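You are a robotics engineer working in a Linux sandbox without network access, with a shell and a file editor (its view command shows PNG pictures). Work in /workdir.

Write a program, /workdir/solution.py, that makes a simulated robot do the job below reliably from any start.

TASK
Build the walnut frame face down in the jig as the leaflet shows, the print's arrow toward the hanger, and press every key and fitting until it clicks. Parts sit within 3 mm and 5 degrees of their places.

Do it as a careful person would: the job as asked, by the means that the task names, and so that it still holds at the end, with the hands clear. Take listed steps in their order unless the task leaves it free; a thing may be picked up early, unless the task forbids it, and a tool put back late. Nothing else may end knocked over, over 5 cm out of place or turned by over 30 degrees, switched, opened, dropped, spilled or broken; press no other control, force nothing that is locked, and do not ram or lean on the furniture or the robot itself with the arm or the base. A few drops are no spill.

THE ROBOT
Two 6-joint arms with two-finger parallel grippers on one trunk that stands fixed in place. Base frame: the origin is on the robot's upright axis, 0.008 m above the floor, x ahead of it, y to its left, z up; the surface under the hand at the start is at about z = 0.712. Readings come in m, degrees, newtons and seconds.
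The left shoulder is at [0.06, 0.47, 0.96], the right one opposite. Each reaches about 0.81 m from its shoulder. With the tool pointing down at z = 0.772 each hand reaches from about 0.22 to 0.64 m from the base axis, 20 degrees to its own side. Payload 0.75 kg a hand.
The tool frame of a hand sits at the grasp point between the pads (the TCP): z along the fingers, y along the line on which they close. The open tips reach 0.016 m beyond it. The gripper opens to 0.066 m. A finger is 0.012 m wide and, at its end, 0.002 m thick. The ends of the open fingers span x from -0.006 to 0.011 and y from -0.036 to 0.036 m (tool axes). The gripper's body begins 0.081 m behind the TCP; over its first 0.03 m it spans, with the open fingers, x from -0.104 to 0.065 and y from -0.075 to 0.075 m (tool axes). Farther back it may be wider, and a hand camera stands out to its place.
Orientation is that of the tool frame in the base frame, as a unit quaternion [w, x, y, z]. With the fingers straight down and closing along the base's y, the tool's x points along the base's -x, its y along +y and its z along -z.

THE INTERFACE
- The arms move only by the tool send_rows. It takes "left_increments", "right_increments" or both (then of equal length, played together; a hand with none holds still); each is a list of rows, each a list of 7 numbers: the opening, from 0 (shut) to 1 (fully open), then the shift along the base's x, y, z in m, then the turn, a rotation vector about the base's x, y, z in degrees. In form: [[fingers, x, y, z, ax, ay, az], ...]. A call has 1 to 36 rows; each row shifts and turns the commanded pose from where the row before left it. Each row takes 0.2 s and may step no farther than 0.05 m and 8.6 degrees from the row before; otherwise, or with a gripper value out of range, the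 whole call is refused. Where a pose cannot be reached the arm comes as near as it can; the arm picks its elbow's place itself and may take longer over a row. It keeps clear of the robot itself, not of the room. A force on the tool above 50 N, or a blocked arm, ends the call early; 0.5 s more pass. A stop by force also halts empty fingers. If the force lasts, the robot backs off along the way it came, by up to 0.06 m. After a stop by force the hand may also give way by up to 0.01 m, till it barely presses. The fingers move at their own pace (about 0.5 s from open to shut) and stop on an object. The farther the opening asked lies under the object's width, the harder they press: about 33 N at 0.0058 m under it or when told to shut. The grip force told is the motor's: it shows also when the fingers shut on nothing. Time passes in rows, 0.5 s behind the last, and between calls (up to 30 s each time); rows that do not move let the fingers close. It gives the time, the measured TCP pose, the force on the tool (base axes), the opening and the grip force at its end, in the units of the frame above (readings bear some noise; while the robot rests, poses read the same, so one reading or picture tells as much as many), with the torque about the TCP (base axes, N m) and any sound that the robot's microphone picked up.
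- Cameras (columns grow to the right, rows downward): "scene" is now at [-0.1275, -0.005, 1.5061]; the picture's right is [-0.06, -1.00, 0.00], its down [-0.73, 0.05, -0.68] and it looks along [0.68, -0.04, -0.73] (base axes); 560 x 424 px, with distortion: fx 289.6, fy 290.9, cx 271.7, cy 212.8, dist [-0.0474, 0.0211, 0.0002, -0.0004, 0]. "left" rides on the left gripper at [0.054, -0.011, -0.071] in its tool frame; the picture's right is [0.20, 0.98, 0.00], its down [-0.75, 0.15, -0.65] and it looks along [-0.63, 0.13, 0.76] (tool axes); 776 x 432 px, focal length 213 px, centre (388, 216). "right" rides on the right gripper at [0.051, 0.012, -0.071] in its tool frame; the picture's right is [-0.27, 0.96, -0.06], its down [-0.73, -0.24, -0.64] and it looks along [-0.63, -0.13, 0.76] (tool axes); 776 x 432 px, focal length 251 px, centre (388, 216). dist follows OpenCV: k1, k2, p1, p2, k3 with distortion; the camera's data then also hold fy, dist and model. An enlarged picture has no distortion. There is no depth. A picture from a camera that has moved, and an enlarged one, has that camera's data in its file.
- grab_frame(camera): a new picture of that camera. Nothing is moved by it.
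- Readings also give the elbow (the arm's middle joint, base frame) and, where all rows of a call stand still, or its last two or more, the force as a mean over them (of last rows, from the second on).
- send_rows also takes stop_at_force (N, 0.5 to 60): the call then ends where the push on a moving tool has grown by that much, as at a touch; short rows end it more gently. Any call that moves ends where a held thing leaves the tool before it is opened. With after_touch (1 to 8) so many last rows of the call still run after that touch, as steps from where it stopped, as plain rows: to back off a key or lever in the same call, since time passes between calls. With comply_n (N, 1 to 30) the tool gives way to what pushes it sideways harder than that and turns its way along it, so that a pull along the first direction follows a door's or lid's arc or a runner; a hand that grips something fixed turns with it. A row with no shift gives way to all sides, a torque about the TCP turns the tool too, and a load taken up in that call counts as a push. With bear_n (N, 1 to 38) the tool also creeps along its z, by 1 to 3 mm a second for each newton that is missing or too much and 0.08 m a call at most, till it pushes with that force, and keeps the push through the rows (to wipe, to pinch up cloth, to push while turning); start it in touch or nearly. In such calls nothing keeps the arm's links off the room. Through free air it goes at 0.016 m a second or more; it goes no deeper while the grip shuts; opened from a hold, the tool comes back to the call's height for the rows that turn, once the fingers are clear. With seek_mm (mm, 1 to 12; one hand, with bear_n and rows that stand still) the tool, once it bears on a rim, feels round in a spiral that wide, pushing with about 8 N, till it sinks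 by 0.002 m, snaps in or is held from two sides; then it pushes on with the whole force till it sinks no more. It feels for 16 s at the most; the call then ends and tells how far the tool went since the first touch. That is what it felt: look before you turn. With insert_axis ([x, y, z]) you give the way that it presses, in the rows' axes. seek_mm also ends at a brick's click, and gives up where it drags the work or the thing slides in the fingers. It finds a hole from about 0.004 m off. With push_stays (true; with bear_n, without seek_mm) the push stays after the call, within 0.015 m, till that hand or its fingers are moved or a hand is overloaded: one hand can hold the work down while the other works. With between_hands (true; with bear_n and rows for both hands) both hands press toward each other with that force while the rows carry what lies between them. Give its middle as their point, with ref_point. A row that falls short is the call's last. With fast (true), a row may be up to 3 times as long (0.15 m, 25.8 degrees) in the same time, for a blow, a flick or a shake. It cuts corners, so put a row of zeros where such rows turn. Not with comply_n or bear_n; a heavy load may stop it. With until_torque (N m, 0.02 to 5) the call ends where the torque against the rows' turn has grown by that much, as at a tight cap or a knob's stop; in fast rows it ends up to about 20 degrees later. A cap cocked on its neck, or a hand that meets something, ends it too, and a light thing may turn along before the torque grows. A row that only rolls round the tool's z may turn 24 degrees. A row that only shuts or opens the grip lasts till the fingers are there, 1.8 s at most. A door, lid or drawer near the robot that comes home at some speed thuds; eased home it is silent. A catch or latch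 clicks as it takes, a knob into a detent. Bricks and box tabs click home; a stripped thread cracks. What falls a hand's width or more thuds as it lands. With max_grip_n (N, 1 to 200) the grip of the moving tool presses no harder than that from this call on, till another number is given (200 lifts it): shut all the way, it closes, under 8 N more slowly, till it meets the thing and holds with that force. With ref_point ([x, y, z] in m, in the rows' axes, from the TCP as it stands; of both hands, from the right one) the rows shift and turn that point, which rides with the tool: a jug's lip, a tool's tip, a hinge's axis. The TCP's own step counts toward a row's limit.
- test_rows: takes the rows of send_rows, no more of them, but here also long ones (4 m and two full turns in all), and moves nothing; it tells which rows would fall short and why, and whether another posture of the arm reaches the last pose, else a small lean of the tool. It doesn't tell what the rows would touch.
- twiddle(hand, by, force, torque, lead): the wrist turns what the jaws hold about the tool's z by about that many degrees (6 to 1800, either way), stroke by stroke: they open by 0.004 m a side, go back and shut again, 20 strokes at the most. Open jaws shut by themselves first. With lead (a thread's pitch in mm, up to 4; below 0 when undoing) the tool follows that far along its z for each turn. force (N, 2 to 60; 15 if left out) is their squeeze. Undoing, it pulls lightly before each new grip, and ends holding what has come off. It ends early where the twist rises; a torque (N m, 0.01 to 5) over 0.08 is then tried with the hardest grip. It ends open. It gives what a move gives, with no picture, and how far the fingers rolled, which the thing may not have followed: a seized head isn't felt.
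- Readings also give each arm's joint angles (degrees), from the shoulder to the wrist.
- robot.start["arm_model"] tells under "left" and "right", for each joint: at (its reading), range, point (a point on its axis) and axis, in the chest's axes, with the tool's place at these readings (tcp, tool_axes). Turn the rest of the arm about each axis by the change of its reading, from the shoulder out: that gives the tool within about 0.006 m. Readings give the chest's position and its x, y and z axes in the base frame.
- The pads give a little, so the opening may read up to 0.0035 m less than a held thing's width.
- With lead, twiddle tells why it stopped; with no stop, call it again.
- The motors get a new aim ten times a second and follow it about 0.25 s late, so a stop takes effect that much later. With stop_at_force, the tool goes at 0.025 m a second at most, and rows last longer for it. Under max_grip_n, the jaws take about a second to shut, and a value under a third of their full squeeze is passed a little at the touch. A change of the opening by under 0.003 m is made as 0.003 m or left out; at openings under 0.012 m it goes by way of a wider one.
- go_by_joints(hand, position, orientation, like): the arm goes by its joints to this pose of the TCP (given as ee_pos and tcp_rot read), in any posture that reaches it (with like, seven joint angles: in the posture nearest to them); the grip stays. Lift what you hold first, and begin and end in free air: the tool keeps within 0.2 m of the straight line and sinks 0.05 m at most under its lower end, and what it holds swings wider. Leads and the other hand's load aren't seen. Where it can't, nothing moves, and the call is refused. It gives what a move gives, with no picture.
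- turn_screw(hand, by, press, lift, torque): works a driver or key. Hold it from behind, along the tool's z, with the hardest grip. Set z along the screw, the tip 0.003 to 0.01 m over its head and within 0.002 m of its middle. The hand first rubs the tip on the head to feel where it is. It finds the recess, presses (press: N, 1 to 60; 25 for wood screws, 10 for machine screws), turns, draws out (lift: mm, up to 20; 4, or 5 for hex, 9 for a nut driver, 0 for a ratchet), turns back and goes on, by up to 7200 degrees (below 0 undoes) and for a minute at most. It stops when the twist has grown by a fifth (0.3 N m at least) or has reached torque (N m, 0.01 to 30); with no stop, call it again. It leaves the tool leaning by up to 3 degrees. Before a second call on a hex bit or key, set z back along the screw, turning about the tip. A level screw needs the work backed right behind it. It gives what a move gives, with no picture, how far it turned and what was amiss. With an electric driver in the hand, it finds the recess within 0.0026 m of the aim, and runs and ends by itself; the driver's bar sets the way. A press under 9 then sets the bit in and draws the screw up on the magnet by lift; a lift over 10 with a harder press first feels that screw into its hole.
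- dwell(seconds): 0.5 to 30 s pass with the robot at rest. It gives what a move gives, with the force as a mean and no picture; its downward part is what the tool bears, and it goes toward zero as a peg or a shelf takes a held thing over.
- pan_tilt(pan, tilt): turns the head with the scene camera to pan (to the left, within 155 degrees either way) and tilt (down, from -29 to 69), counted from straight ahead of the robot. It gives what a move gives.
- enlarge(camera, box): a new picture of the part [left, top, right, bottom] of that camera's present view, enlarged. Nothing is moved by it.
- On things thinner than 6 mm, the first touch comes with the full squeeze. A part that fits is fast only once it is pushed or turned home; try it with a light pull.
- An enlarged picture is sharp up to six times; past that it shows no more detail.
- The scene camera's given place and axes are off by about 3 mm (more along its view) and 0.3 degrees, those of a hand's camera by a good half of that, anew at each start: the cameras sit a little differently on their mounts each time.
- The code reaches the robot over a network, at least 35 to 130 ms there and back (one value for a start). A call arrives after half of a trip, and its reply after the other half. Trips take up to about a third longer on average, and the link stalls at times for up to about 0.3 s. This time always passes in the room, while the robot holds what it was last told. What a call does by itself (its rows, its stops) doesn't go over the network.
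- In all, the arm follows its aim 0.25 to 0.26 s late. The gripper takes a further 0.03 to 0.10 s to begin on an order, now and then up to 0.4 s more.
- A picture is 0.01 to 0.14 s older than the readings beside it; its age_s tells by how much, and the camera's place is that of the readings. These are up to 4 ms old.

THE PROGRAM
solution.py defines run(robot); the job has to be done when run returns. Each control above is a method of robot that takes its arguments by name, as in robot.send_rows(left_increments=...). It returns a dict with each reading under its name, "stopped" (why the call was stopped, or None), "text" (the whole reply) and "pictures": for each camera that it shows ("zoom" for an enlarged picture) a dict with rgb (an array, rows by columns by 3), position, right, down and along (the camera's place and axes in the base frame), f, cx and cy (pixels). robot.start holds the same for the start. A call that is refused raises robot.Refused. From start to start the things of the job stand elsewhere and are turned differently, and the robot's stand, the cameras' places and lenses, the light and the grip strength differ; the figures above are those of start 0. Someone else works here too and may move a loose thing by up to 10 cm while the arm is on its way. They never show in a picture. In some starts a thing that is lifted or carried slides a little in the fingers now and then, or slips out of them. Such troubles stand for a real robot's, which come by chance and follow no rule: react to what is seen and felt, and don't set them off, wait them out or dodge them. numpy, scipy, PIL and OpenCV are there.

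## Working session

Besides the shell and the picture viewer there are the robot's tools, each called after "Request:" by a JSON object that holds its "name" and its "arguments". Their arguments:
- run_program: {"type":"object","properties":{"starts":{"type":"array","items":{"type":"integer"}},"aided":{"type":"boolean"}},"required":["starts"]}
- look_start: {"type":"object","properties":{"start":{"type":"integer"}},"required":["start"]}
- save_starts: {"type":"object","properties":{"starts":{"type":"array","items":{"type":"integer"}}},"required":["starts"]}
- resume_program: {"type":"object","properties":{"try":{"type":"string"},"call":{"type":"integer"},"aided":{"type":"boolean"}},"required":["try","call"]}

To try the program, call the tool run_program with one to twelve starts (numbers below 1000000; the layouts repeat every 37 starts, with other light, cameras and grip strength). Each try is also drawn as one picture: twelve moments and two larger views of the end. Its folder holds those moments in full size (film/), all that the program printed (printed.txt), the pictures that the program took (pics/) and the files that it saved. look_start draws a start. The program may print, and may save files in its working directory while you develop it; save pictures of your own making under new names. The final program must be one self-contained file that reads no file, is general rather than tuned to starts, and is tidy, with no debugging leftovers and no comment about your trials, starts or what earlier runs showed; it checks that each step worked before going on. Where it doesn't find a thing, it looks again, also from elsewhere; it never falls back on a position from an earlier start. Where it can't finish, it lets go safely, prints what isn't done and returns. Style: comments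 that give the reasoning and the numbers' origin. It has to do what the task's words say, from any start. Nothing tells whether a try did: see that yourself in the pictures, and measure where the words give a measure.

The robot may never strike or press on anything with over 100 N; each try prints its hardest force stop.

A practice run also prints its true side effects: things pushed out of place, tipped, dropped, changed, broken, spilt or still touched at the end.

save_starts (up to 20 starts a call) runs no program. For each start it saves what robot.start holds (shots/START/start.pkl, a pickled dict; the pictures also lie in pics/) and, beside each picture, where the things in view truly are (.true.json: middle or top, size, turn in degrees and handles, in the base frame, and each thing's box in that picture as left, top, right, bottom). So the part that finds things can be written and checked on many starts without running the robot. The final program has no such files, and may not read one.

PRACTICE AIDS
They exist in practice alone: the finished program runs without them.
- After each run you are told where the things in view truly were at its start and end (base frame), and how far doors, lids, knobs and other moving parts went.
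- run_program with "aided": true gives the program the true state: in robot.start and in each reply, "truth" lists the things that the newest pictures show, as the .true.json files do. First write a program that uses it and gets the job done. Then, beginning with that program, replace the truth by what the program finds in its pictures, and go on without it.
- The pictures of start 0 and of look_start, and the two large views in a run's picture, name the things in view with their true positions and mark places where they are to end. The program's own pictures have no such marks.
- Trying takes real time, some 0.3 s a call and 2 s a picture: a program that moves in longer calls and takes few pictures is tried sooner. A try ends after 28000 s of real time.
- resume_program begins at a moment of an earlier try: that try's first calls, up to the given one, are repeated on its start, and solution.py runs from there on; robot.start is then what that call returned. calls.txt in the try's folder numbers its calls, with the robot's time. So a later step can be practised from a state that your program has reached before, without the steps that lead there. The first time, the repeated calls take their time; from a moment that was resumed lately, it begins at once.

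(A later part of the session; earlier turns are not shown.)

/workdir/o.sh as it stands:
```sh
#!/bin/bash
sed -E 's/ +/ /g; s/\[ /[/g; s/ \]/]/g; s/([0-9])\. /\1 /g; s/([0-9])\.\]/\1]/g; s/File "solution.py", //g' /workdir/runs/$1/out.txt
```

```bash
cd /workdir && cat src/60_bench.py src/75_grasps.py
```

```text
# ---------------------------------------------------------------------------------------------
# The bench: what is known of it, and how things are found on it.
# ---------------------------------------------------------------------------------------------

LOOSE = {"long": 2, "short": 2, "hanger": 1, "key": 4, "button": 4, "buffer": 2}
SHEETS = ["pane", "mount", "print", "backing"]      # in the order of the leaflet's steps 4 to 7
ROUND = ("button", "buffer")
# How each material differs from the table's top, which cancels a camera's gain and colour cast:
# the ranges of log brightness, red - green and yellow - blue.
RANGES = {"table": ((-0.75, 0.3), (-0.06, 0.06), (-0.09, 0.09)),
          "ply": ((-0.15, 0.8), (0.15, 0.48), (0.2, 0.58)),
          "walnut": ((-0.85, 0.1), (0.22, 0.68), (0.08, 0.55)),
          "brass": ((-1.2, 1.0), (0.03, 0.65), (0.52, 2.5)),
          "black": ((-2.5, -0.3), (-0.02, 0.24), (-0.2, 0.12)),
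          "white": ((0.15, 1.3), (-0.02, 0.24), (-0.2, 0.12))}
# For each kind: its material, and the height (mm) and outline by which it is sought from above.
STAMPS = {"jig": ("ply", DIM["plate_z"], box((-120, 120), (-145, 145), (0,))[[0, 1, 3, 2], :2]),
          "leaflet": ("white", 0, [(0, -210), (12, -210), (12, 210), (0, 210)]),
          "long": ("walnut", 24, [(-114, 0), (114, 0), (90, 24), (-90, 24)]),
          "short": ("walnut", 24, [(-89, 0), (89, 0), (65, 24), (-65, 24)]),
          "hanger": ("brass", 9, [(-22, -6), (22, -6), (22, 6), (-22, 6)]),
          "key": ("brass", 7, lathe([(8, 0)])[:, :2]),
          "button": ("black", 6, lathe([(13, 0)])[:, :2]),
          "buffer": ("white", 12, lathe([(7, 0)])[:, :2])}
ENOUGH = {"buffer": 0.45}       # the share of edges that must show; a buffer's shaded side is as dull as the table


def like(looks, material, table):
    low, high = np.array(RANGES[material]).T
    step = (looks - table) / (0.36, 1, 1)
    return ((step > low) & (step < high)).all(-1)


class Chart:
    """A view redrawn from straight above, true for things at one height."""

    def __init__(self, view, middle, half, z, cell=1.5 * MM):
        self.cell = cell
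        x, y = np.meshgrid(*[np.arange(m - h, m + h, cell) for m, h in zip(middle, half)])
        self.points = np.dstack([x, y, np.full_like(x, z)])
        uv = np.clip(view.project(self.points), -1, 9999)
        self.seen = view.inside(uv)
        self.looks = opponent(cv2.blur(view.sample(uv), (3, 3)))

    def like(self, material, table):
        return (like(self.looks, material, table) & self.seen).astype(np.float32)

    def matches(self, likeness, outline, yaws, count):
        """Where the outline is filled and a band around it is not: (score, x, y, yaw), best first."""
        r = int(norm(outline).max() / self.cell) + 6
        best, turned = np.full(likeness.shape, -1.0), np.zeros(likeness.shape)
        for yaw in yaws:
            inside = np.zeros((2 * r + 1, 2 * r + 1), np.float32)
            corners = outline @ rot(EZ * yaw)[:2, :2].T / self.cell + r
            cv2.fillPoly(inside, [np.round(corners * 16).astype(np.int32)], 1, shift=4)
            band = cv2.dilate(inside, np.ones((9, 9))) - cv2.dilate(inside, np.ones((3, 3)))
            score = cv2.filter2D(likeness, -1, inside / inside.sum() - 0.6 * band / band.sum(), borderType=cv2.BORDER_CONSTANT)
            turned[score > best] = yaw
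            best = np.maximum(best, score)
        out = []
        while len(out) < count and best.max() > 0.25:
            at = np.unravel_index(best.argmax(), best.shape)
            out.append((best[at], *self.points[at][:2], turned[at]))
            cv2.circle(best, (int(at[1]), int(at[0])), int(0.013 / self.cell), -1, -1)
        return out


class Bench:
    def __init__(self):
        self.scale, self.table = 1.0, 0.72      # both only a first guess, until the arms have measured them
        self.bodies = []
        self.jig = self.rack = None
        # The robot's own deck, with the margin that test_rows shows the arms to keep from it.
        self.deck = Body("deck", Shape([Solid(box((0, 0.179), (-0.65, 0.65), (0.79, 0.85)), "unknown")], 0.01), np.eye(4))

    def make(self, kind, T):
        return Body(kind, make_shape(kind, self.scale), T)

    def of(self, *kinds):
        return [b for b in self.bodies if b.kind in kinds]

    def mm(self, *values):
        """Kit millimetres in metres."""
        return np.array(values, float).squeeze() * self.scale * MM

    def room(self, movers, skip=()):
        """The least room between these bodies and the bench or anything on it."""
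        gaps = [apply(m.T, m.shape.corners)[:, 2].min() - self.table for m in movers]
        return min(gaps + [m.gap(b) for m in movers for b in self.bodies + [self.deck] if b not in skip])

    def on_table(self, points, margin=-0.005):
        """The table's near and right edges are 0.235 and 0.47 m from the jig's middle; the kit ends 0.52 m to its left."""
        local = apply(inv(self.jig.T), points)[..., :2]
        return ((local - margin > (-0.235, -0.47)) & (local < (0.33, 0.55))).all(-1)

    def rescale(self, factor):
        """Make everything larger about the jig's middle."""
        origin = self.jig.T[:3, 3].copy()
        self.scale *= factor
        self.table = origin[2] + factor * (self.table - origin[2])
        for body in self.of("jig", "rack", *LOOSE, *SHEETS):
            body.T = shift((factor - 1) * (body.T[:3, 3] - origin)) @ body.T
            body.shape = make_shape(body.kind, self.scale)

    def table_look(self, view, others=()):
        """The colour of the bare table in this view."""
        chart = Chart(view, (0.47, 0), (0.22, 0.45), self.table, 0.01)
        bare = chart.seen.ravel() & (view.cast(self.bodies + list(others), view.project(chart.points.reshape(-1, 3)))[1] == TABLE)
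        return np.median(chart.looks.reshape(-1, 3)[bare if bare.sum() > 10 else slice(None)], 0)

    def settle(self, view, body, reach, others=(), yaws=(0,), free=spread(4, 0.3, 0, 8)):
        """Fit a body that lies within reach of its pose, trying these further yaws; returns the match."""
        bodies = [b for b in self.bodies if b is not body] + [body, *others]
        middle, T0, tries = body.middle, body.T, []
        pixels = view.f / norm(middle - view.camera[:3, 3])
        for yaw in yaws:
            body.T = shift(middle) @ turn(EZ * yaw * DEG) @ shift(-middle) @ T0
            move, score = slide(view, [Edges(view, body, bodies if others else [body])], reach * pixels, max(1, round(pixels * 0.7 * MM)))
            tries.append((score, shift(view.on_plane(view.project(middle) + move, middle[2]) - middle) @ body.T))
        results = []
        for _, body.T in sorted(tries, key=lambda t: -t[0])[:3]:
            share, count = fit([view], bodies, [body], [([body], free)], (max(5, pixels * 4 * MM), max(3, pixels * 1.2 * MM), 3))[body]
            results.append((share * count / (count + 3), body.T))
        match, body.T = max(results, key=lambda r: r[0])
        return match

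    def overlaps(self, body):
        points = apply(body.T, np.r_[body.shape.points, [s.centre for s in body.shape.solids]])
        return any(b.distance(points).min() < -2.5 * MM or norm(b.middle - body.middle) < 9 * MM for b in self.bodies)

    def shows(self, view, body, others):
        """Whether the body lies on the table, mostly in sight, and has its material's colour there."""
        points = apply(body.T, body.shape.centre + 0.75 * (body.shape.probes - body.shape.centre))
        uv = view.project(points)
        seen = view.inside(uv) & (view.cast([b for b in self.bodies if b.kind != "pane"] + list(others), uv)[0] > view.cast([body], uv)[0])
        alike = like(opponent(view.sample(uv[None]))[0], STAMPS[body.kind][0], self.table_look(view, others))
        return self.on_table(points).all() and seen.mean() > 0.45 and alike[seen].mean() > 0.3

    def seek(self, view, kind, count, others=()):
        """Add up to count parts of a kind that show in the view and are not known yet; returns them."""
        material, height, outline = STAMPS[kind]
        middle, half = (view.T[:2, 3], (0.35, 0.35)) if view.hand else (apply(self.jig.T, (0.05, 0.04, 0))[:2], (0.36, 0.56))
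        chart = Chart(view, middle, half, self.table + self.mm(height))
        likeness = chart.like(material, self.table_look(view, others)) * self.on_table(chart.points)
        stamp_yaws = {"long": range(0, 360, 4), "short": range(0, 360, 4), "hanger": range(0, 180, 10)}.get(kind, (0,))
        fit_yaws = range(0, 180, 15) if kind == "key" else (0,) if kind in ROUND else (0, 180)
        scored = []
        for _, x, y, yaw in chart.matches(likeness, self.mm(*outline), np.radians(stamp_yaws), 60):
            body = self.make(kind, flat(x, y, self.table, yaw))
            hidden = view.cast([b for b in self.bodies if b.kind != "pane"] + list(others), view.project([body.middle]))[0][0] < 9
            if not hidden and not any(s > 0.85 and b.distance([body.middle])[0] < 3 * MM for s, b in scored):
                scored.append((self.settle(view, body, 7 * MM, others, fit_yaws), body))
        found = []
        for score, body in sorted(scored, key=lambda s: -s[0]):
            if score > ENOUGH.get(kind, 0.6) and len(found) < count and not self.overlaps(body) and self.shows(view, body, others):
                self.bodies.append(body)
                found.append(body)
        return found

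    def survey(self, view):
        """Find the jig, the leaflet, the rack with its sheets, and the loose parts in the scene's picture."""
        table = self.table_look(view)

        def stamp(kind, middle, half, yaws, sizes, bare=0):
            material, height, outline = STAMPS[kind]
            chart = Chart(view, middle, half, self.table + height * MM, 3 * MM)
            likeness = chart.like(material, table) - bare * chart.like("table", table)
            found = sum((chart.matches(likeness, np.array(outline) * size * MM, np.radians(yaws), 1) for size in sizes), [])
            if not found:
                raise Trouble(f"the {kind} was not seen")
            return [flat(x, y, self.table + height * MM, yaw) for _, x, y, yaw in found]

        jigs = [self.make("jig", T) for T in stamp("jig", (0.5, 0), (0.3, 0.4), range(-30, 31, 3), (0.88, 0.94, 1, 1.06, 1.12))]
        shares = [fit([view], [jig], [jig], [([jig], spread(30, 50, 0, 3))], (30, 20, 12, 6, 3))[jig][0] for jig in jigs]
        if max(shares) < 0.6:
            raise Trouble("the jig's edges were not seen")
        self.jig = jigs[np.argmax(shares)]
        # One picture can't tell a larger jig from a nearer one: set it on the table and scale it.
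        eye, seen = view.camera[:3, 3], self.jig.T[:3, 3]
        self.scale = (eye[2] - self.table) / (eye[2] - seen[2] + DIM["plate_z"] * MM)
        self.jig = self.make("jig", pose(self.jig.T[:3, :3], eye + (seen - eye) * self.scale))
        # The leaflet is an A3 board that leans back by 30 degrees; its foot is a white strip behind bare table.
        wedge = np.r_[box((0, 0.15), (-0.21, 0.21), (0,)), box((0.15,), (-0.21, 0.21), (0.26,))]
        leaflet = stamp("leaflet", apply(self.jig.T, 0.2 * EX), (0.12, 0.35), range(-21, 22), (1,), 2)[0]
        self.bodies = [self.jig, Body("leaflet", Shape([Solid(wedge, "white")], 0.01), leaflet)]
        self.find_rack(view, table)
        self.find_dispenser(view, table)
        for kind, count in LOOSE.items():
            self.seek(view, kind, count)

    def sheet_in_slot(self, kind, aside=0.0, lean=3.2 * DEG):
        """A sheet on its long edge, leaning back against its rail; the backing's studs face the robot."""
        toward = -1 if kind == "backing" else 1
        foot = self.mm((SHEETS.index(kind) - 1.5) * DIM["slot"] - 0.5, 0, DIM["rack_z"]) + aside * EY
        upright = pose(np.c_[EZ, -toward * EY, toward * EX], self.mm(-1.5 * toward, 0, DIM["sheet_x"]))
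        return self.make(kind, self.rack.T @ pose(rot(EY * lean), foot) @ upright)

    def hanging(self, kind, aside):
        """Places, with their costs, by which a sheet in the rack is gripped. Where the arm is too short to come
        down upright, it leans, and the sheet hinges between the fingertips."""
        upright, hinge = self.sheet_in_slot(kind, aside, 0).T, shift(self.mm(DIM["sheet_x"] - BITE, 0, DIM["sheet_z"] / 2))
        axis = upright[:3, :3].T @ self.rack.T[:3, 1]
        return [(lean / 4, upright @ hinge @ turn(-axis * lean * DEG) @ inv(hinge)) for lean in range(0, 25, 3)]

    def find_rack(self, view, table):
        """The rack is found by its front rail, which stands clear, and then fitted together with its sheets."""
        chart = Chart(view, (0.5, 0), (0.3, 0.55), self.table + self.mm(12), 3 * MM)
        likeness = chart.like("ply", table) * (self.jig.distance(chart.points.reshape(-1, 3)) > 0.015).reshape(chart.seen.shape)
        tries = []
        for _, x, y, yaw in chart.matches(likeness, self.mm((-8, -75), (8, -75), (8, 75), (-8, 75)), [yaw_of(self.jig.T)], 6):
            self.rack = self.make("rack", flat(x, y, self.table, yaw) @ shift(self.mm(66, 0, 0)))
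            group = [self.rack] + [self.sheet_in_slot(kind) for kind in SHEETS]
            move, middle = slide(view, [Edges(view, b, group) for b in group], 30)[0], self.rack.middle
            for body in group:
                body.T = shift(view.on_plane(view.project(middle) + move, middle[2]) - middle) @ body.T
            match = fit([view], self.bodies + group, group, [(group, spread(5, 0.5, 0, 1))], (10, 4, 3))
            tries.append((np.mean([share for share, _ in match.values()]), group))
        match, group = max(tries, key=lambda t: t[0], default=(0, None))
        if match < 0.5:
            raise Trouble("the rack with its four sheets was not seen")
        self.rack = group[0]
        self.bodies += group

    def find_dispenser(self, view, table):
        """The blue-grey label dispenser to the left of the kit becomes a block to keep away from."""
        chart = Chart(view, (0.5, 0.56), (0.18, 0.18), self.table, 4 * MM)
        bright, red, yellow = np.moveaxis(chart.looks - table, 2, 0)
        dark = (bright < 0) & (red - yellow > 0.05) & (chart.like("walnut", table) == 0) & chart.seen
        count, labels, stats, _ = cv2.connectedComponentsWithStats(cv2.morphologyEx(dark.astype(np.uint8), cv2.MORPH_OPEN, np.ones((9, 9))))
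        if count > 1:
            spots = chart.points[labels == 1 + stats[1:, cv2.CC_STAT_AREA].argmax()]
            foot = spots[spots[:, 1] < spots[:, 1].min() + 0.03]
            block = box((foot[:, 0].min(), foot[:, 0].max()), foot[:, 1].min() + np.array([0.005, 0.12]), (0, 0.085))
            self.bodies.append(Body("dispenser", Shape([Solid(block, "unknown")], 0.01), shift(self.table * EZ)))

    def sides(self):
        """Where the mouldings belong, going round: far, left, near, right."""
        return [self.jig.T @ turn(EZ * k * 90 * DEG) @ flat(self.mm(DIM["long" if k % 2 else "short"] / 2), 0, 0, 90 * DEG) for k in range(4)]


# ---------------------------------------------------------------------------------------------
# Grasps. The jig lies at the edge of both arms' reach, so the tool has to lean there, and a part
# must be taken with the lean that it will be set down with. The fingers always close level.
# ---------------------------------------------------------------------------------------------

# For each kind: the turns (degrees) that leave it the same; the twist that closing fingers take out;
# the places along it (mm); and the ways to span it: heading, width, the fingertips' y and z, and a cost.
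MOULDING = ((0,), 10, (0, 25, -25, 45, -45, 60, -60), [(h, *span) for h in (0, 180) for span in ((30, 15, 6.5, 0), (24, 12, 17, 2))])
HOLDS = {"long": MOULDING, "short": MOULDING,
         "key": ((0, 180), 34, (0,), ((0, 8.8, 0, 8.5, 0), (90, 13.6, 0, 8.5, 1.5))),
         "hanger": ((0,), 20, (0,), [(h, 44 if h % 180 else 12, 0, 5, h % 180 / 60) for h in (0, 90, 180, 270)]),
         "button": (range(0, 360, 15), 0, (0,), ((0, 24, 0, 5, 0),)),
         "buffer": (range(0, 360, 15), 0, (0,), ((0, 15, 0, 5, 0),))}
LEANS = (-40, -34, -27, -19, -10, 0, 10, 19, 27, 34, 40, 46)      # below 0, the camera is on the upper side


BITE = 12       # how far (mm) the fingers reach over a sheet's edge; the mount's border is 21 wide


class Grasp:
    """The tool's pose T in a part's frame, from its axes R and the fingertips' place."""

    def __init__(self, R, tip, width, cost, label):
        self.T, self.width, self.cost, self.label = pose(R, tip - R @ TIP), width, cost, label

    @functools.lru_cache(maxsize=64)
    def askew(self, twist, sway):
        pinch = shift(apply(self.T, TIP))
        return pinch @ turn(EZ * twist * DEG) @ turn(cross(self.T[:3, 1], EZ) * sway * DEG) @ inv(pinch) @ self.T


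def grasps_of(bench, kind):
    _, _, places, spans = HOLDS[kind]
    return [Grasp(tool_axes(heading, lean), bench.mm(along, y, z), bench.mm(width), cost + ((lean + 4) / 25) ** 2 + (along / 35) ** 2, (heading, lean, along, z))
            for (heading, width, y, z, cost), lean, along in itertools.product(spans, LEANS, places)]


def sheet_grasps(bench, edge):
    """By its faces, at the top (1) or bottom (-1) edge; off the middle, to stay clear of the moulding's stud."""
    grasps = []
    for flip, slant, along in itertools.product((1, -1), (0, 15, -15, 30, -30), (25, -25)):
        y, z = flip * EZ, rot(EZ * slant * DEG) @ (-edge * EX)
        tip = bench.mm(edge * (DIM["sheet_x"] - BITE), along, DIM["sheet_z"] / 2)
        grasps.append(Grasp(np.c_[cross(y, z), y, z], tip, bench.mm(DIM["sheet_z"]), (slant / 25) ** 2, (flip, slant, along)))
    return grasps


class Stance:
    """An arm's tool in a grasp of a part that is at place. The fingers may come at it askew by a twist and
    a sway (degrees), which they take out as they close."""

    def __init__(self, arm, grasp, part, place, cost, twist=0, sway=0):
        self.arm, self.grasp, self.part, self.place, self.T = arm, grasp, part, place, place @ grasp.askew(twist, sway)
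        self.span = grasp.width + 0.012 * (abs(twist) + abs(sway)) * DEG        # a finger is 0.012 m wide
        # A stretched arm is soft and steers badly; at 0.606 m from the shoulder, the wrist is at its end.
        stretch = math.dist(self.T[:3, 3] - 0.2 * self.T[:3, 2], arm.chain.points[1])
        cost += grasp.cost + 2 * bool(twist) + (twist / 14) ** 2 + 3 * bool(sway) + (sway / 10) ** 2
        possible = stretch < 0.598 and grasp.width * abs(sway) * DEG < 6 * MM      # else one finger would pass over the part
        self.cost = cost + (max(0, stretch - 0.52) / 0.037) ** 2 if possible else math.inf

    def play(self):
        """How far each finger can stand off the part; 0 if the stance is not possible, with 6 mm of reach in hand."""
        arm, q = self.arm, self.arm.reach(self.T)
        if q is None or abs(q[5]) > 152 * DEG or arm.reach(shift(6 * MM * unit(self.T[:3, 3] - arm.shoulder)) @ self.T) is None:
            return 0
        if arm.forearm_room(arm.chain.links(q)[1]) < 5 * MM or arm.deck_room(q) < 3 * MM:
            return 0
        for play, oversize, self.cramp in ((7 * MM, 5, 0), (3 * MM, 5, 1), (3 * MM, 0.5, 6)):
            hands = (hand_at(shift(h * EZ) @ self.T, self.span + 2 * play, oversize) for h in (0, 0.02))
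            if all(arm.bench.room([hand], skip=[self.part]) > min(1.5, 1.5 * oversize) * MM for hand in hands):
                return play
        return 0


def stances(arms, grasps, part, places, skews=((0, 0),)):
    """For each arm and grasp, the stances within reach at these places (cost, pose), cheapest first."""
    places = [(cost, place @ turn(EZ * yaw * DEG)) for cost, place in places for yaw in HOLDS.get(part.kind, [(0,)])[0]]
    found = {}
    for arm, grasp in itertools.product(arms, grasps):
        options = (Stance(arm, grasp, part, place, cost, *skew) for cost, place in places for skew in skews)
        found[arm, grasp] = sorted((s for s in options if s.cost < math.inf), key=lambda s: s.cost)
    return found


def best_pair(takes, leaves, limit=math.inf):
    """(cost, stance, stance) for taking and leaving with one arm and grasp; only (limit,) if none costs less."""
    best = (limit,)
    both = [(a, leaves[key]) for key, a in takes.items() if a and leaves[key]]
    for firsts, seconds in sorted(both, key=lambda pair: pair[0][0].cost + pair[1][0].cost):
        a = next((s for s in firsts if s.cost + seconds[0].cost < best[0] and s.play), None)
        b = a and next((s for s in seconds if s.cost + a.cost < best[0] and s.play), None)
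        if b:
            best = min(best, (a.cost + b.cost + a.cramp + max(0, b.cramp - 1), a, b), key=lambda pair: pair[0])
    return best


def free_spots(bench, part):
    """Places (cost, pose) at which the part can rest for a while: on the empty jig, or on the table before it."""
    yaws = (0,) if part.kind in ROUND else (45, 135, 0, 90) if part.kind == "key" else range(0, 360, 30)
    spots = [(x, y, -DIM["plate_z"]) for x in (-160, -190) for y in (0, 50, -50, 100, -100)]
    spots += [(x, y, -DIM["plate_z"]) for x in (-120, -60, -170) for y in (210, -210, 280, -280, 350, -350)]
    if part.kind in ("long", "short"):
        spots = [(x, y, 0) for x in (-20, 0) for y in (0, 25, -25)] + spots
    places = []
    for spot, yaw in itertools.product(spots, yaws):
        T = bench.jig.T @ flat(*bench.mm(*spot), yaw * DEG) @ shift(-part.shape.centre * (1, 1, 0))
        there, lifted = part.at(T), part.at(shift(8 * MM * EZ) @ T)
        clear = lifted.gap(bench.jig) > 7 * MM and all(there.gap(b) > 0.012 for b in bench.bodies if b not in (part, bench.jig))
        if clear and bench.on_table(apply(T, part.shape.corners), 0.012).all():
            places.append((0.2 * len(places) / len(yaws), T))       # they come in the order of preference
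    return places


def next_leg(arms, part, places):
    """How to take the part and where to carry it: to one of its places, or else to a spot from which another
    grasp or the other arm can. Returns the cost, the stances to take and to leave it, and whether it is then there."""
    bench, twist = arms[0].bench, HOLDS[part.kind][1]
    grasps = grasps_of(bench, part.kind)
    skews = list(itertools.product({0, twist / 2, -twist / 2, twist, -twist}, (0, 10, -10, 20, -20)))
    takes, leaves = stances(arms, grasps, part, [(0, part.T)], skews), stances(arms, grasps, part, places)
    least = [best_pair(s, s)[0] / 2 for s in (takes, leaves)]
    best, stops = (*best_pair(takes, leaves), True), []
    for cost, spot in free_spots(bench, part):
        detour = 4 + cost       # the cost of a second grasp
        if best[0] <= sum(least) + detour:
            return best
        stops.append(stances(arms, grasps, part, [(0, spot)]))
        first = best_pair(takes, stops[-1], best[0] - detour - least[1])
        second = best_pair(stops[-1], leaves, best[0] - detour - first[0]) if first[1:] else ()
        if second[1:]:
            best = (first[0] + second[0] + detour, *first[1:], False)
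    if best[0] == math.inf:     # then by way of two spots
        lasts = [stop for stop in stops if best_pair(stop, leaves)[1:]]
        for stop in stops:
            first = best_pair(takes, stop, best[0] - 20)
            if first[1:] and any(best_pair(stop, last)[1:] for last in lasts):
                best = (first[0] + 20, *first[1:], False)
    return best
```

```bash
cd /workdir && cat exp/hook.py exp/e15.py; for k in 13 4 5; do echo "=== $k"; ./o.sh 030_start$k | grep -E "TROUBLE|DONE|LOST|>>|LAID|HOME" | cut -c1-150; done
```

```text
# ---- dev only ----
import pickle,time,os,sys,io,traceback
np.set_printoptions(precision=2,suppress=True,linewidth=220)
LOG=[]; T0=time.time(); OUT=open('out.txt','w')
def tw(t): return np.r_[t[:3]/MM,t[3:]/DEG]
def note(*a): print('[%d %ds]'%(len(LOG)+BASE[0],time.time()-T0),*a,file=OUT,flush=True)
BASE=[0]
_call=Link.call
def call(self,name,**kw):
    t=time.time(); r=_call(self,name,**kw)
    LOG.append(dict(n=len(LOG)+1+BASE[0],name=name,kw=kw,real=time.time()-t,r={k:v for k,v in r.items() if k!='pictures'},last={k:v for k,v in self.readings.items() if k not in('pictures','truth')}))
    return r
Link.call=call
_follow=Arm.follow
FOL=[]
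def follow(self,path,*a,**k):
    q0=self.joints; r=_follow(self,path,*a,**k); q=self.joints
    FOL.append(dict(n=len(LOG)+BASE[0],side=self.side,q0=q0,goal=path[-1],prev=path[-2] if len(path)>1 else q0,q=q,err=tw(difference(self.chain.tool(q),self.chain.tool(path[-1])))))
    return r
Arm.follow=follow
class P(pickle.Pickler):
    def persistent_id(self,o):
        if isinstance(o,Link): return 'link'
        if isinstance(o,type) and globals().get(o.__name__) is o and o.__module__==Link.__module__: return 'class:'+o.__name__
def save_state(w,name=None):
    n=len(LOG)+BASE[0]; P(open(name or 'state%d.pkl'%n,'wb')).dump(w); note('state saved',n)
def load_state(robot,d,n):
    link=Link(robot); BASE[0]=n
    class U(pickle.Unpickler):
        def persistent_load(self,i): return link if i=='link' else globals()[i[6:]]
    w=U(open('/workdir/runs/%s/state%d.pkl'%(d,n),'rb')).load()
    for b in w.bench.of('jig','rack',*LOOSE,*SHEETS)+[a.held for a in w.arms if a.held]: b.shape=make_shape(b.kind,w.bench.scale)
    return w
def save_log(robot):
    pickle.dump(LOG,open('log.pkl','wb')); pickle.dump(FOL,open('fol.pkl','wb')); pickle.dump({k:v for k,v in robot.start.items() if k!='pictures'},open('start.pkl','wb'))
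SNAP=[0]
def snap(view,bodies,used,text=''):
    im=(255*(view.rgb[...,::-1]/255.)**0.65).astype(np.uint8).copy()
    for b in used:
        e=Edges(view,b,bodies,5)
        if not len(e): continue
        e.measure(3)
        for p,s in zip(e.uv,e.support()): cv2.circle(im,tuple(np.round(p*16).astype(int)),16,(0,255,0) if s>0.3 else (0,0,255),-1,cv2.LINE_AA,4)
    SNAP[0]+=1; cv2.putText(im,'%d %s'%(len(LOG)+BASE[0],text),(3,24),0,0.8,(0,255,255),2); cv2.imwrite('s%04d_%03d.jpg'%(len(LOG)+BASE[0],SNAP[0]),im)
def run(robot):
    try: go(robot)
    except Exception: note(*[l.strip()[:140] for l in traceback.format_exc().splitlines() if l.startswith("  File") or not l.startswith(" ")][-5:]); print(traceback.format_exc().splitlines()[-1])
    finally: save_log(robot)
_hold=Worker.hold_up
def hold_up(self,arm,view,things,*a,**k):
    V=view if isinstance(view,list) else [view]; th=things; things=[b[0] if isinstance(b,tuple) else b for b in th]; T={b:b.T.copy() for b in things}; t0=V[0].T.copy(); f=_hold(self,arm,view,th,*a,**k)
    note(' look',arm.side[0],tw(difference(V[0].T,t0)).round(1),'jig %.2f/%d'%f[self.bench.jig],*['| %s%s %.2f/%d %s'%(b.kind,'*'*(b.hand is not None),*f[b],tw(difference(b.T,T[b])).round(1)[slice(None) if b.hand else [0,1,5]]) for b in things if f[b][1]])
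    for v in V: snap(v,self.bench.bodies+arm.riders(),list(f)+arm.riders()[:1])
    return f
Worker.hold_up=hold_up
_lower=Arm.lower_to
def lower_to(self,*a,**k):
    n=len(LOG); m=_lower(self,*a,**k); note(' lower',len(LOG)-n,tw(m).round(1),self.reading('force')); return m
Arm.lower_to=lower_to
_take=Worker.take
def take(self,part,how):
    note('take',part.kind,how.arm.side,how.grasp.label,(part.middle*1e3).round()); r=_take(self,part,how); note(' width %.1f of %.1f'%(how.arm.width/MM,how.grasp.width/MM) if r else 'NOT THERE',how.arm.reading('finger_force')); return r
Worker.take=take
def truth(robot,w,names):
    out=[]
    for t in w.link.call('grab_frame',camera='scene').get('truth',[]):
        if any(n in t['name'] for n in names): out.append(t); note('  true',t['name'],t['centre'],t['yaw'],t['tilt'])
    return out
def extra(r): return [l for l in r['text'].splitlines() if not l.startswith(('left','right','chest','head','time_s'))]
_c2=Link.call
def call(self,name,**kw):
    r=_c2(self,name,**kw)
    if r.get('stopped') or r.get('heard'): note('  >>',r.get('stopped'),r.get('heard'))
    return r
Link.call=call
def whole(w,first=0):
    for i,(name,m,thing) in enumerate(w.steps()):
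        note('STEP',i,name); w.attempt(m,thing); save_state(w); save_log(w.link.robot)
    for a in w.arms: a.park()
    note('ALL DONE clicks',w.link.clicks); w.link.picture('scene',np.r_[View(w.lens).project(w.bench.jig.middle)-(60,45),View(w.lens).project(w.bench.jig.middle)+(60,45)])
def go(robot):
    w=Worker(robot); w.prepare(); save_state(w); note('parts',[b.kind for b in w.bench.of(*LOOSE)],w.bench.scale); whole(w)
=== 13
[65 107s] LAID [-0.18 -0.44 0 0 0 -0.25]
[81 127s] LAID [-0.46 -1.09 0 0 0 0.1]
[99 153s] LAID [-0.01 0.68 0 0 0 0.12]
[115 182s] LAID [-0.9 0.33 0 0 0 -0.01]
[253 360s] TROUBLE the key did not go into its seat
[292 416s] >> None snap
[297 422s] HOME [-0.24 -0.35 -0.13] 0.5601560384914503
[304 428s] >> None snap
[308 432s] HOME [-0.39 0.22 0.02] 0.6618735275071564
[316 438s] >> None snap
[321 442s] HOME [-0.07 -0.18 -0.32] 1.6381638268187986
[328 448s] >> None snap
[333 452s] HOME [0.25 -0.03 0.18] 0.6577156399739498
[521 827s] >> None snap
[525 832s] HOME [-0.93 -0.97 -0.41] 0.8981332413700559
[554 871s] >> None snap
[558 875s] HOME [-0.27 -0.49 0.61] 0.5602439939802222
[597 938s] >> None snap
[601 941s] HOME [0.51 0.2 0.19] 0.25230777006986493
[638 1005s] >> None snap
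[642 1009s] HOME [-0.38 0.26 0.68] 0.6067044362259547
[669 1044s] >> None snap
[673 1049s] HOME [-0.85 -0.21 0.53] 0.4233112611424083
[705 1095s] >> None snap
[710 1102s] HOME [0.82 -0.11 0.14] 0.11970966887334639
[743 1147s] >> None snap
[747 1152s] HOME [0.17 0.15 -1.12] 3.101293457722762
[749 1156s] ALL DONE clicks 11
=== 4
[80 142s] LAID [1.06 0.23 0 0 0 -0.02]
[102 177s] LAID [-0.93 0.36 0 0 0 -0.03]
[129 225s] LAID [0.27 0.97 0 0 0 -0.21]
[146 250s] LAID [0.14 -1.23 0 0 0 0.02]
[203 323s] TROUBLE the key did not go into its seat
[292 427s] >> None snap
[296 430s] HOME [-0.73 -0.04 0.53] 1.0605587494407125
[305 438s] >> None snap
[309 441s] HOME [-0.59 0.05 -0.07] 1.4445599462394816
[318 453s] >> None snap
[322 456s] HOME [0.38 -0.31 0.91] 0.9178912201844561
[329 461s] >> None snap
[333 465s] HOME [0.18 -0.15 0.04] 0.6734372924664406
[514 812s] >> None snap
[518 816s] HOME [0.58 -0.02 0.23] 0.2628180055779009
[551 863s] >> None snap
[555 866s] HOME [0.74 -0.55 -0.6] 4.610725352846445
[586 904s] >> None snap
[590 908s] HOME [0.32 -0.37 0.34] 0.1492345025313857
[619 940s] >> None snap
[623 944s] HOME [0.95 -0.01 -1.96] 0.5126508929250221
[654 988s] >> None snap
[658 992s] HOME [-0.57 -0.73 0.74] 0.3030655979336391
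[687 1027s] >> None snap
[691 1031s] HOME [0.97 0.24 0.4] 0.3019240391628799
[732 1087s] >> None snap
[736 1092s] HOME [-0.2 0.51 -1.09] 2.5520354730689627
[738 1096s] ALL DONE clicks 11
=== 5
[92 131s] LAID [0.82 -0.02 0 0 0 0.16]
[109 156s] LAID [0.13 -0.61 0 0 0 0.16]
[138 220s] LAID [0.01 0.13 0 0 0 0.14]
[156 246s] LAID [0.44 -0.86 0 0 0 -0.33]
[264 372s] >> None snap
[269 377s] HOME [-0.12 0.02 0.36] 0.6367690370212316
[276 382s] >> None snap
[281 386s] HOME [-0.62 -0.05 0.37] 0.820035929896664
[290 398s] >> None snap
[295 402s] HOME [-0.21 -0.32 1.15] 1.8432405506371607
[302 407s] >> None snap
[307 412s] HOME [0.14 0.34 0.7] 1.5833284588981387
[497 792s] >> None snap
[501 797s] HOME [-0.58 0.03 -0.08] 2.184260526239645
[532 840s] >> None snap
[537 848s] HOME [0.1 0.1 0.05] 1.3842839573828052
[572 901s] >> None snap
[576 906s] HOME [-0.09 -0.22 0.18] 0.4947919174771145
[625 969s] >> None snap
[629 974s] HOME [-0.81 -0.21 0.43] 0.38282062406632905
[671 1039s] >> None snap
[675 1043s] HOME [-1.11 -0.21 0.94] 0.1636454014827764
[706 1089s] >> None snap
[711 1098s] HOME [0.76 -0.45 0.27] 0.21875824572818597
[742 1135s] >> None snap
[746 1141s] HOME [0.3 0.44 -1.76] 1.5672289242421071
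[748 1145s] ALL DONE clicks 11
```

```bash
cd /workdir && for k in 1 19; do echo "=== $k"; ./o.sh 030_start$k | tail -32 | cut -c1-220; done
```

```text
=== 1
[486 705s] pinch 2.8 24.1
[492 729s] look l [0.1 -0.1 0 0 -0 0] jig 0.79/14 | long 0.52/109 [0.7 0.1 -0.1]
[493 729s] watch (np.float64(0.8356164383561644), 146) [-0.03 -0.72 -0.37 0.61 -0.39 -0.49]
[496 732s] lower 3 [0.7 -1.3 1.1 -0 -0.1 -0.1] [-1.8 4.8 3.1]
[497 737s] edge [-1.09 1.05 0.6 0.24 0.22 0.27] [1.9 -4.1 -2.7]
[498 738s] watch (np.float64(0.8417721518987342), 158) [2.4 3.44 1.78 -3.88 1.69 1.56]
[500 747s] down [-0.58 -0.24 -1.84 -0.06 0.19 -0.08] [-4.8 6.7 3.9]
[505 756s] lower 2 [0.4 -0.1 0.7 -0.2 0.2 0.3] [-2.8 6.2 2.7]
[507 761s] pushed [1.22 2.05 0.11 -0.04 0.1 0.03] [-3.9 4.8 2.7]
[509 767s] state saved 509
[509 767s] STEP 17 bedding the print
[512 773s] look l [-1.1 -0.5 0.6 0.3 0.2 -0.2] jig 0.86/66 | long 0.94/31 [-0.2 1.1 0.3]
[512 773s] feel 42 62 [-0.16 1.07 -1.95 -0.29 -0.14 -0.03] [-9.2 8.6 8.3]
[517 786s] look r [-0.2 0.3 -0.5 -0.4 0.1 0] jig 0.91/148 | long 0.67/3 [-1 -1 -0.1]
[517 786s] feel -46 -40 [0.48 0.22 -0.49 0.77 -0.29 -0.03] [-2.2 -1.9 10.4]
[520 793s] look r [-0.7 -0.5 -0.7 -0.1 -0.2 -0] jig 0.96/23 | long 0.66/41 [0.1 -0.2 -0]
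[520 793s] feel -10 0 [0.2 0.88 2.63 0.55 0.08 0.07] [2.1 1.4 13.5]
[526 814s] look l [-0.3 -0.4 -0.1 0.2 0.2 0.2] jig 0.86/66 | long 1.00/27 [-0 1.5 -0.1]
[526 814s] feel 42 62 [0.77 0.08 -1.32 -0.6 -0.45 -0] [-4.6 5 7.8]
[531 828s] look r [-0.2 0.2 -0.6 -0.3 0 -0] jig 0.91/141 | long 0.00/4 [-0.1 -1.2 0.2]
[531 828s] feel -46 -40 [-0.32 -0.54 -0.39 0.58 -0.3 0.04] [-0.8 -0.1 6.2]
[531 828s] state saved 531
[531 828s] STEP 18 laying the backing
[531 828s] plan 4.134797039529431 (-1, 0, -25) 0.72 (1, -15, 25) [15 49 51 -1 68 103] [38 31 123 126 72 110] [28 40 100 101 83 119] [62 49 78 -88 43 27]
[534 834s] look r [0.6 -0.2 -0.5 -0.3 0.6 -0] jig 1.00/1 | rack 0.95/354 [-1.6 0.2 0.1]
[535 835s] lower 1 [-0.1 0.2 -1.3 -0.1 0.1 -0] [2 -0.4 2.8]
[536 836s] pinch 3.2 24.1
[537 837s] >> stopped in row 5 (right hand): the held thing left the tool; the commanded pose is now the measured one None
[537 837s] TROUBLE the right arm was stopped: stopped in row 5 (right hand): the held thing left the tool; the commanded pose is now the measured one
[540 839s] LOST backing [637.07 -316.93 880.31]
[542 840s] true studded backing board [0.637, -0.281, 0.793] -86.0 89
[543 841s] line 2167, in go line 2163, in whole line 2013, in attempt line 2023, in free_hands <run_path>.Trouble: the backing slipped out of the hand
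=== 19
[392 594s] plan 3.4564680799967236 (1, 0, 25) 0.5856264385526102 (1, 0, 25) [13 47 56 -3 65 97] [31 37 110 116 72 -66] [31 38 109 117 75 118] [60 58 62 -73 56 18]
[395 599s] look r [-0.3 0.3 0.3 -0.2 -0.2 0] jig 0.00/0 | rack 0.84/292 [0.7 -0.9 -0.1]
[396 600s] lower 1 [0.8 -0.6 0.7 -0.1 -0.2 -0.2] [1.6 0.1 1.8]
[397 601s] pinch 2.8 27.6
[401 619s] watch (np.float64(0.9957627118644068), 236) [4 -1.51 -3.41 1.21 0.3 -0.14]
[403 621s] lower 1 [1.3 0.6 -0.3 -0.2 0.2 0.5] [-4.1 1.9 3]
[404 623s] pinch 2.5 27.2
[410 643s] look l [-0 -0.7 0.8 -0.4 -0.2 -0.1] jig 1.00/46 | long 0.50/116 [0.8 0.3 0.1]
[411 644s] watch (np.float64(0.9390243902439024), 82) [1.98 -2.57 -9.44 1.8 0.62 0.38]
[412 645s] lower 1 [0.8 0.4 0.4 -0 -0.1 -0] [-3.6 7.1 2.9]
[413 650s] edge [0.91 0.33 4.94 0.12 -0.22 -0.13] [3.3 -7.3 -3.1]
[414 651s] watch (np.float64(0.6448598130841121), 107) [0.34 1.38 2.21 -2.05 -1.01 0.29]
[416 662s] down [-1.79 -0.73 -0.36 -0.48 0.6 0.02] [-4.2 5.8 8.4]
[420 670s] lower 1 [1 -0.2 1.3 0 0 -0.3] [-4.8 5.9 2.8]
[422 675s] pushed [0.82 -0.9 0.66 0.03 0.05 -0.3] [-4.4 7.1 3.4]
[424 678s] state saved 424
[424 678s] STEP 17 bedding the print
[427 684s] look l [1.1 -0.1 -0.2 0.1 -0.1 0.3] jig 0.80/54 | long 0.84/69 [0.1 0.7 -0.4]
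[427 684s] feel 42 62 [-0.74 -0.58 -0.99 -0.17 -0.15 -0.44] [-8.4 6.8 7.2]
[432 697s] look r [-0.2 0.5 -0.6 -0.4 -0.1 0.1] jig 0.87/131
[432 697s] feel -46 -40 [1.14 -1.37 -0.37 0.39 0.05 -0.05] [-2.1 -1.7 5.7]
[432 697s] state saved 432
[432 697s] STEP 18 laying the backing
[432 697s] plan 6.093077700537824 (-1, 0, -25) 0.587318686223384 (1, 0, 25) [13 49 53 -4 57 98] [36 33 122 123 74 106] [31 38 109 117 75 118] [60 58 62 -73 56 18]
[435 703s] look r [-0.1 -0.4 0.3 -0 -0.2 0] jig 0.00/0 | rack 0.96/325 [0.2 1 -0.1]
[436 704s] lower 1 [0.3 -0.5 -1.4 0.2 0.1 0] [0.9 0.2 1.3]
[437 705s] pinch 4.8 26.7
[439 707s] >> stopped in row 3 (right hand): the held thing left the tool; the commanded pose is now the measured one None
[439 707s] TROUBLE the right arm was stopped: stopped in row 3 (right hand): the held thing left the tool; the commanded pose is now the measured one
[442 709s] LOST backing [658.71 -334.28 917.56]
[444 710s] true studded backing board [0.676, -0.307, 0.785] -87.0 87
[445 711s] line 2167, in go line 2163, in whole line 2013, in attempt line 2023, in free_hands <run_path>.Trouble: the backing slipped out of the hand
```

```bash
cd /workdir && ls runs/030_start1 | head -20; ls runs/030_start1/film | head; ls runs/030_start1/s053* runs/030_start1/s054* runs/030_start19/s043* runs/030_start19/s044*; python3 exp/tr.py 030_start1 531 543 backing;  python3 exp/tr.py 030_start19 432 445 backing; cat exp/tr.py
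```

```text
calls.txt
film
film.png
fol.pkl
log.pkl
out.txt
pics
printed.txt
s0063_001.jpg
s0066_002.jpg
s0073_003.jpg
s0076_004.jpg
s0080_005.jpg
s0085_006.jpg
s0089_007.jpg
s0095_008.jpg
s0103_009.jpg
s0112_010.jpg
s0117_011.jpg
s0120_012.jpg
00_0s.png
01_27s.png
02_76s.png
03_110s.png
04_168s.png
05_236s.png
06_330s.png
07_407s.png
08_563s.png
09_706s.png
runs/030_start1/s0531_137.jpg
runs/030_start1/s0534_138.jpg
runs/030_start1/s0541_139.jpg
runs/030_start19/s0432_113.jpg
runs/030_start19/s0435_114.jpg
runs/030_start19/s0443_115.jpg
532 r 4 [466.9 -71.4 799. ] w0.0 F [-0.2 -0.2 -3.4] (array([ 635., -281.,  793.]), -86.0, 90)
533 r 22 [ 636.3 -309.2  888. ] w32.0 F [2.5 1.  1.5] (array([ 635., -281.,  793.]), -86.0, 90)
535 r 3 [ 635.3 -309.   862.5] w32.0 F [ 2.  -0.4  2.8] (array([ 635., -281.,  793.]), -86.0, 90)
536 r 3 [ 635.  -308.8  860.2] w3.2 F [-1.9 -0.6  1.9] (array([ 633., -281.,  793.]), -86.0, 92)
537 r 5 [ 633.  -309.2  884.7] w0.0 F [-2.  -0.5  0.1] (array([ 637., -281.,  793.]), -86.0, 89)
538 l 3 [ 241.2  581.5 1020.2] w66.0 F [-0.4  0.2 -0.2] (array([ 637., -281.,  793.]), -86.0, 89)
539 l 5 [ 238.7  579.5 1054.5] w66.0 F [ 1.5 -0.2 -2.9] (array([ 637., -281.,  793.]), -86.0, 89)
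540 r 3 [ 633.  -309.2  884.7] w0.0 F [ 0.1  0.7 -1.5] (array([ 637., -281.,  793.]), -86.0, 89)
543 r 3 [ 633.  -309.2  884.7] w11.2 F [-1.3 -0.1  0.3] (array([ 637., -281.,  793.]), -86.0, 89)
433 r 4 [503.6 -47.1 793.6] w0.0 F [ 0.6  0.6 -3.3] (array([ 676., -307.,  785.]), -87.0, 87)
434 r 22 [ 672.7 -333.8  883.7] w32.0 F [0.7 0.3 2.2] (array([ 676., -307.,  785.]), -87.0, 87)
436 r 4 [ 671.4 -333.6  854.8] w32.0 F [0.9 0.2 1.3] (array([ 676., -307.,  785.]), -87.0, 87)
437 r 3 [ 671.4 -333.6  854.5] w4.8 F [-2.1  0.4  4.1] (array([ 672., -307.,  784.]), -87.0, 91)
438 r 4 [ 666.2 -334.3  863.5] w2.3 F [  2.5   0.5 -12.3] (array([ 670., -307.,  784.]), -87.0, 93)
439 r 30 [ 665.9 -333.6  909.7] w0.0 F [ 0.1  0.2 -3. ] (array([ 676., -307.,  785.]), -87.0, 87)
440 l 3 [ 254.5  574.5 1014.1] w66.0 F [-0.5  0.6 -0.4] (array([ 676., -307.,  785.]), -87.0, 87)
441 l 5 [ 252.2  572.9 1051.7] w66.0 F [-0.2  1.3 -4.6] (array([ 676., -307.,  785.]), -87.0, 87)
442 r 3 [ 666.1 -333.2  911.4] w0.0 F [-8.  -0.2 -1.8] (array([ 676., -307.,  785.]), -87.0, 87)
445 r 3 [ 666.1 -333.   911.4] w11.0 F [-3.7 -0.9 -1.5] (array([ 676., -307.,  785.]), -87.0, 87)
"""tr.py RUN a b name : truth of the thing nearest the active hand, with readings"""
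import pickle,sys,numpy as np
np.set_printoptions(precision=1,suppress=True,linewidth=200)
L=pickle.load(open('/workdir/runs/%s/log.pkl'%sys.argv[1],'rb')); side='left'
for l in L:
    for s in('left','right'):
        if s+'_increments' in l['kw']: side=s
    if int(sys.argv[2])<=l['n']<=int(sys.argv[3]) and l['name']=='send_rows':
        r=l['r']; p=np.array(r[side+'_ee_pos']); T=[t for t in r.get('truth',[]) if sys.argv[4] in t['name']]
        t=min(T,key=lambda t:np.linalg.norm(np.array(t['centre'])-p)) if T else None
        print(l['n'],side[0],len(l['kw'][side+'_increments']),p*1e3,'w%.1f'%(r[side+'_grip_width']*1e3),'F',np.array(r[side+'_force']),t and (np.array(t['centre'])*1e3,t['yaw'],t.get('tilt')))
```

```bash
cd /workdir && cat src/20_shapes.py
```

```text
# ---------------------------------------------------------------------------------------------
# The kit. Sizes are in mm for a 228 x 178 mm frame, taken from enlarged pictures of the parts.
# The whole kit is larger or smaller by one common scale, which is measured at run time.
# ---------------------------------------------------------------------------------------------

# Typical colours. Only the direction of the colour step across an edge is relied on.
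COLOURS = {"table": (88, 116, 105), "ply": (185, 155, 110), "steel": (175, 170, 165),
           "walnut": (160, 118, 108), "brass": (170, 138, 35), "black": (36, 36, 38),
           "white": (205, 205, 200), "card": (200, 195, 175), "board": (170, 148, 108),
           "glass": (120, 150, 140), "finger": (22, 22, 22), "unknown": (100, 100, 100)}
MATERIALS = list(COLOURS)

DIM = dict(plate_x=120, plate_y=145, plate_z=17.6, stop_x=90.2, stop_y=115.2, stop_w=12.7, stop_l=40, stop_z=12,
           long=228, short=178, width=30, top=24, ledge=11.8, height=24, notch_at=16.8, notch_a=2.9, notch_b=5.1,
           notch_d=7.9, stud_at=17, stud_r=2.2, stud_z=8, key_l=6.8, key_a=2.5, key_b=4.4, key_z=14,
           button_r=12, button_z=12, buffer_r=7.5, buffer_t=5, buffer_m=11, buffer_z=13.5,
           boss_at=16, boss_r=6, boss_z=11, bar_lo=9, bar_hi=10.8, bar_w=5.9, tooth=2.5,
           sheet_x=64, sheet_y=89, sheet_z=3, pane_z=2.5, window_x=43, window_y=68, hanger_x=30, buffer_x=-34, buffer_y=59,
           rack_x=78, rack_y=75, rack_z=8, rail_in=2, rail_out=10, rail_z=26, slot=40,
           tip_a=-1.1, tip_b=8.8, tip_z=16, tip_t=1.7, root_a=-24.6, root_b=21.7, root_t=31.6, root_in=6.4, tip_in=0)


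def box(x, y, z):
    return np.array(list(itertools.product(x, y, z)), float)


def prism(outline, z0, z1):
    return np.array([(x, y, z) for z in (z0, z1) for x, y in outline], float)


def lathe(profile, x=0.0, y=0.0, sides=28):
    a = np.arange(sides) * 2 * math.pi / sides
    return np.array([(x + r * c, y + r * s, z) for r, z in profile for c, s in zip(np.cos(a), np.sin(a))])


def stud(x, y, z, height):
    D = DIM
    return lathe([(D["stud_r"], z), (D["stud_r"], z + height - 2.5), (1.2, z + height)], x, y, 16), "steel"


def jig_pieces():
    """Origin in the middle of the plate's top; the long sides run along y."""
    D = DIM
    pieces = [(box((-D["plate_x"], D["plate_x"]), (-D["plate_y"], D["plate_y"]), (-D["plate_z"], 0)), "ply")]
    x, y, w, l, z = D["stop_x"], D["stop_y"], D["stop_w"], D["stop_l"], D["stop_z"]
    for sign in itertools.product((1, -1), (1, -1), (1,)):
        for heights, material in (((0, z - 0.1), "ply"), ((z - 0.1, z), "steel")):    # their sides mirror the plate
            pieces.append((box((x - l, x + w), (y, y + w), heights) * sign, material))
            pieces.append((box((x, x + w), (y - l, y), heights) * sign, material))
    return pieces


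def moulding_pieces(length):
    """Origin in the middle of the outer bottom edge; x along it, y toward the frame's middle."""
    D = DIM
    h, w, t = length / 2, D["width"], D["top"]
    pieces = [(prism([(-h, 0), (h, 0), (h - w, w), (w - h, w)], 0, D["ledge"]), "walnut")]

    def mitre(along, deep):
        return h - (along + deep) / 2 ** 0.5, (along - deep) / 2 ** 0.5

    c, a, b, d = D["notch_at"], D["notch_a"], D["notch_b"], D["notch_d"]
    p, q = mitre(c - b, d), mitre(c + b, d)
    outlines = [[(h, 0), mitre(c - a, 0), p, (p[0], 0)], [mitre(c + a, 0), (h - t, t), (q[0] - 6, t), q]]
    outlines += [[(-x, y) for x, y in o] for o in outlines]
    half = [(p[0], 0), p, q, (q[0] - 6, t)]
    outlines.append(half + [(-x, y) for x, y in half])
    pieces += [(prism(o, D["ledge"], D["height"]), "walnut") for o in outlines]
    return pieces + [stud(0, D["stud_at"], D["height"], D["stud_z"])]


def key_pieces():
    D = DIM
    l, a, b = D["key_l"], D["key_a"], D["key_b"]
    return [(prism([(0, -a), (s * l, -b), (s * l, b), (0, a)], 0, D["key_z"]), "brass") for s in (1, -1)]


def hanger_pieces():
    """Two bosses on the x axis and a bar between them, with its teeth toward -y."""
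    D = DIM
    w = D["bar_w"]
    pieces = [(lathe([(D["boss_r"], 0), (D["boss_r"], D["boss_z"])], s * D["boss_at"]), "brass") for s in (1, -1)]
    pieces.append((box((-D["boss_at"], D["boss_at"]), (D["tooth"] - w, w), (D["bar_lo"], D["bar_hi"])), "brass"))
    pieces.append((box((-D["boss_at"], D["boss_at"]), (-w, D["tooth"] - w), (D["bar_lo"], D["bar_hi"])), "unknown"))
    return pieces


def sheet_pieces(kind):
    """Origin in the middle of the face that will lie down; x toward the edge that will be the top."""
    D = DIM
    x, y, z = D["sheet_x"], D["sheet_y"], (0, D["pane_z" if kind == "pane" else "sheet_z"])
    if kind == "mount":
        a, b = D["window_x"], D["window_y"]
        return [(box(xs, ys, z) * (s, s, 1), "card") for xs, ys in (((a, x), (-y, y)), ((-a, a), (b, y))) for s in (1, -1)]
    pieces = [(box((-x, x), (-y, y), z), {"pane": "glass", "print": "white", "backing": "board"}[kind])]
    if kind == "backing":
        spots = (D["hanger_x"], D["boss_at"]), (D["buffer_x"], D["buffer_y"])
        pieces += [stud(a, s * b, z[1], 6) for a, b in spots for s in (1, -1)]
    return pieces


def rack_pieces():
    """A base with a pair of rails for each of four slots. Origin in the middle of its bottom."""
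    D = DIM
    y = (-D["rack_y"], D["rack_y"])
    rails = [box(k * D["slot"] + s * np.array([D["rail_in"], D["rail_out"]]), y, (D["rack_z"], D["rail_z"]))
             for k in (-1.5, -0.5, 0.5, 1.5) for s in (1, -1)]
    return [(p, "ply") for p in [box((-D["rack_x"], D["rack_x"]), y, (0, D["rack_z"]))] + rails]


@functools.lru_cache(maxsize=None)
def make_shape(kind, scale):
    D = DIM
    pieces, spacing = {
        "jig": lambda: (jig_pieces(), 4),
        "long": lambda: (moulding_pieces(D["long"]), 2.5),
        "short": lambda: (moulding_pieces(D["short"]), 2.5),
        "key": lambda: (key_pieces(), 1),
        "button": lambda: ([(lathe([(D["button_r"] - 0.7, 0), (D["button_r"], 0.7), (D["button_r"], D["button_z"] - 0.7), (D["button_r"] - 0.7, D["button_z"])]), "black")], 2),
        "buffer": lambda: ([(lathe([(D["buffer_r"], 0), (D["buffer_r"], D["buffer_m"]), (D["buffer_t"], D["buffer_z"])]), "white")], 1.5),
        "hanger": lambda: (hanger_pieces(), 1.5),
        "rack": lambda: (rack_pieces(), 5),
    }.get(kind, lambda: (sheet_pieces(kind), 3))()
    return Shape([Solid(p * scale * MM, m) for p, m in pieces], spacing * scale * MM)


@functools.lru_cache(maxsize=None)
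def finger_shape(opening):
    """Both fingers in the tool frame: an exact tip, and a generous hull that only hides things."""
    D = DIM
    solids = []
    for side in (1, -1):
        def section(z, grow=0.0):
            k = (D["tip_z"] - z) / 66
            return box((D["tip_a"] + k * (D["root_a"] - D["tip_a"]) - grow, D["tip_b"] + k * (D["root_b"] - D["tip_b"]) + grow),
                       (D["tip_in"] + k * D["root_in"], D["tip_t"] + k * (D["root_t"] - D["tip_t"]) + grow), (z,))
        for points, material in ((np.r_[section(D["tip_z"]), section(-15)], "finger"),
                                 (np.r_[section(-15), section(-48, 4), section(-80, -4)], "unknown")):
            solids.append(Solid((points * MM + EY * opening / 2) * (1, side, 1), material))
    return Shape(solids, 1.2 * MM)



@functools.lru_cache(maxsize=None)
def hand_shape(opening, oversize):
    """The whole hand in the tool frame: the fingers; and rail, camera, bracket and wrist, so many mm oversize."""
    blocks = [np.r_[box((-21, 21), (-35, 35), (-111, -81)), box((-14, 14), (-75, 75), (-105, -81))],
              np.r_[box((47, 65), (-21, 21), (-87, -66)), box((20,), (-15, 15), (-107, -85))],
              np.r_[box((-104,), (-22, 22), (-120, -92)), box((-25,), (-22, 22), (-145, -109))],
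              box((-26, 26), (-31, 31), (-210, -115))]
    blocks = [(b[:, None] + box(*[(-oversize, oversize)] * 3)).reshape(-1, 3) for b in blocks]
    return Shape(finger_shape(opening).solids + [Solid(b * MM, "unknown") for b in blocks], 5 * MM, 2 * MM)
```

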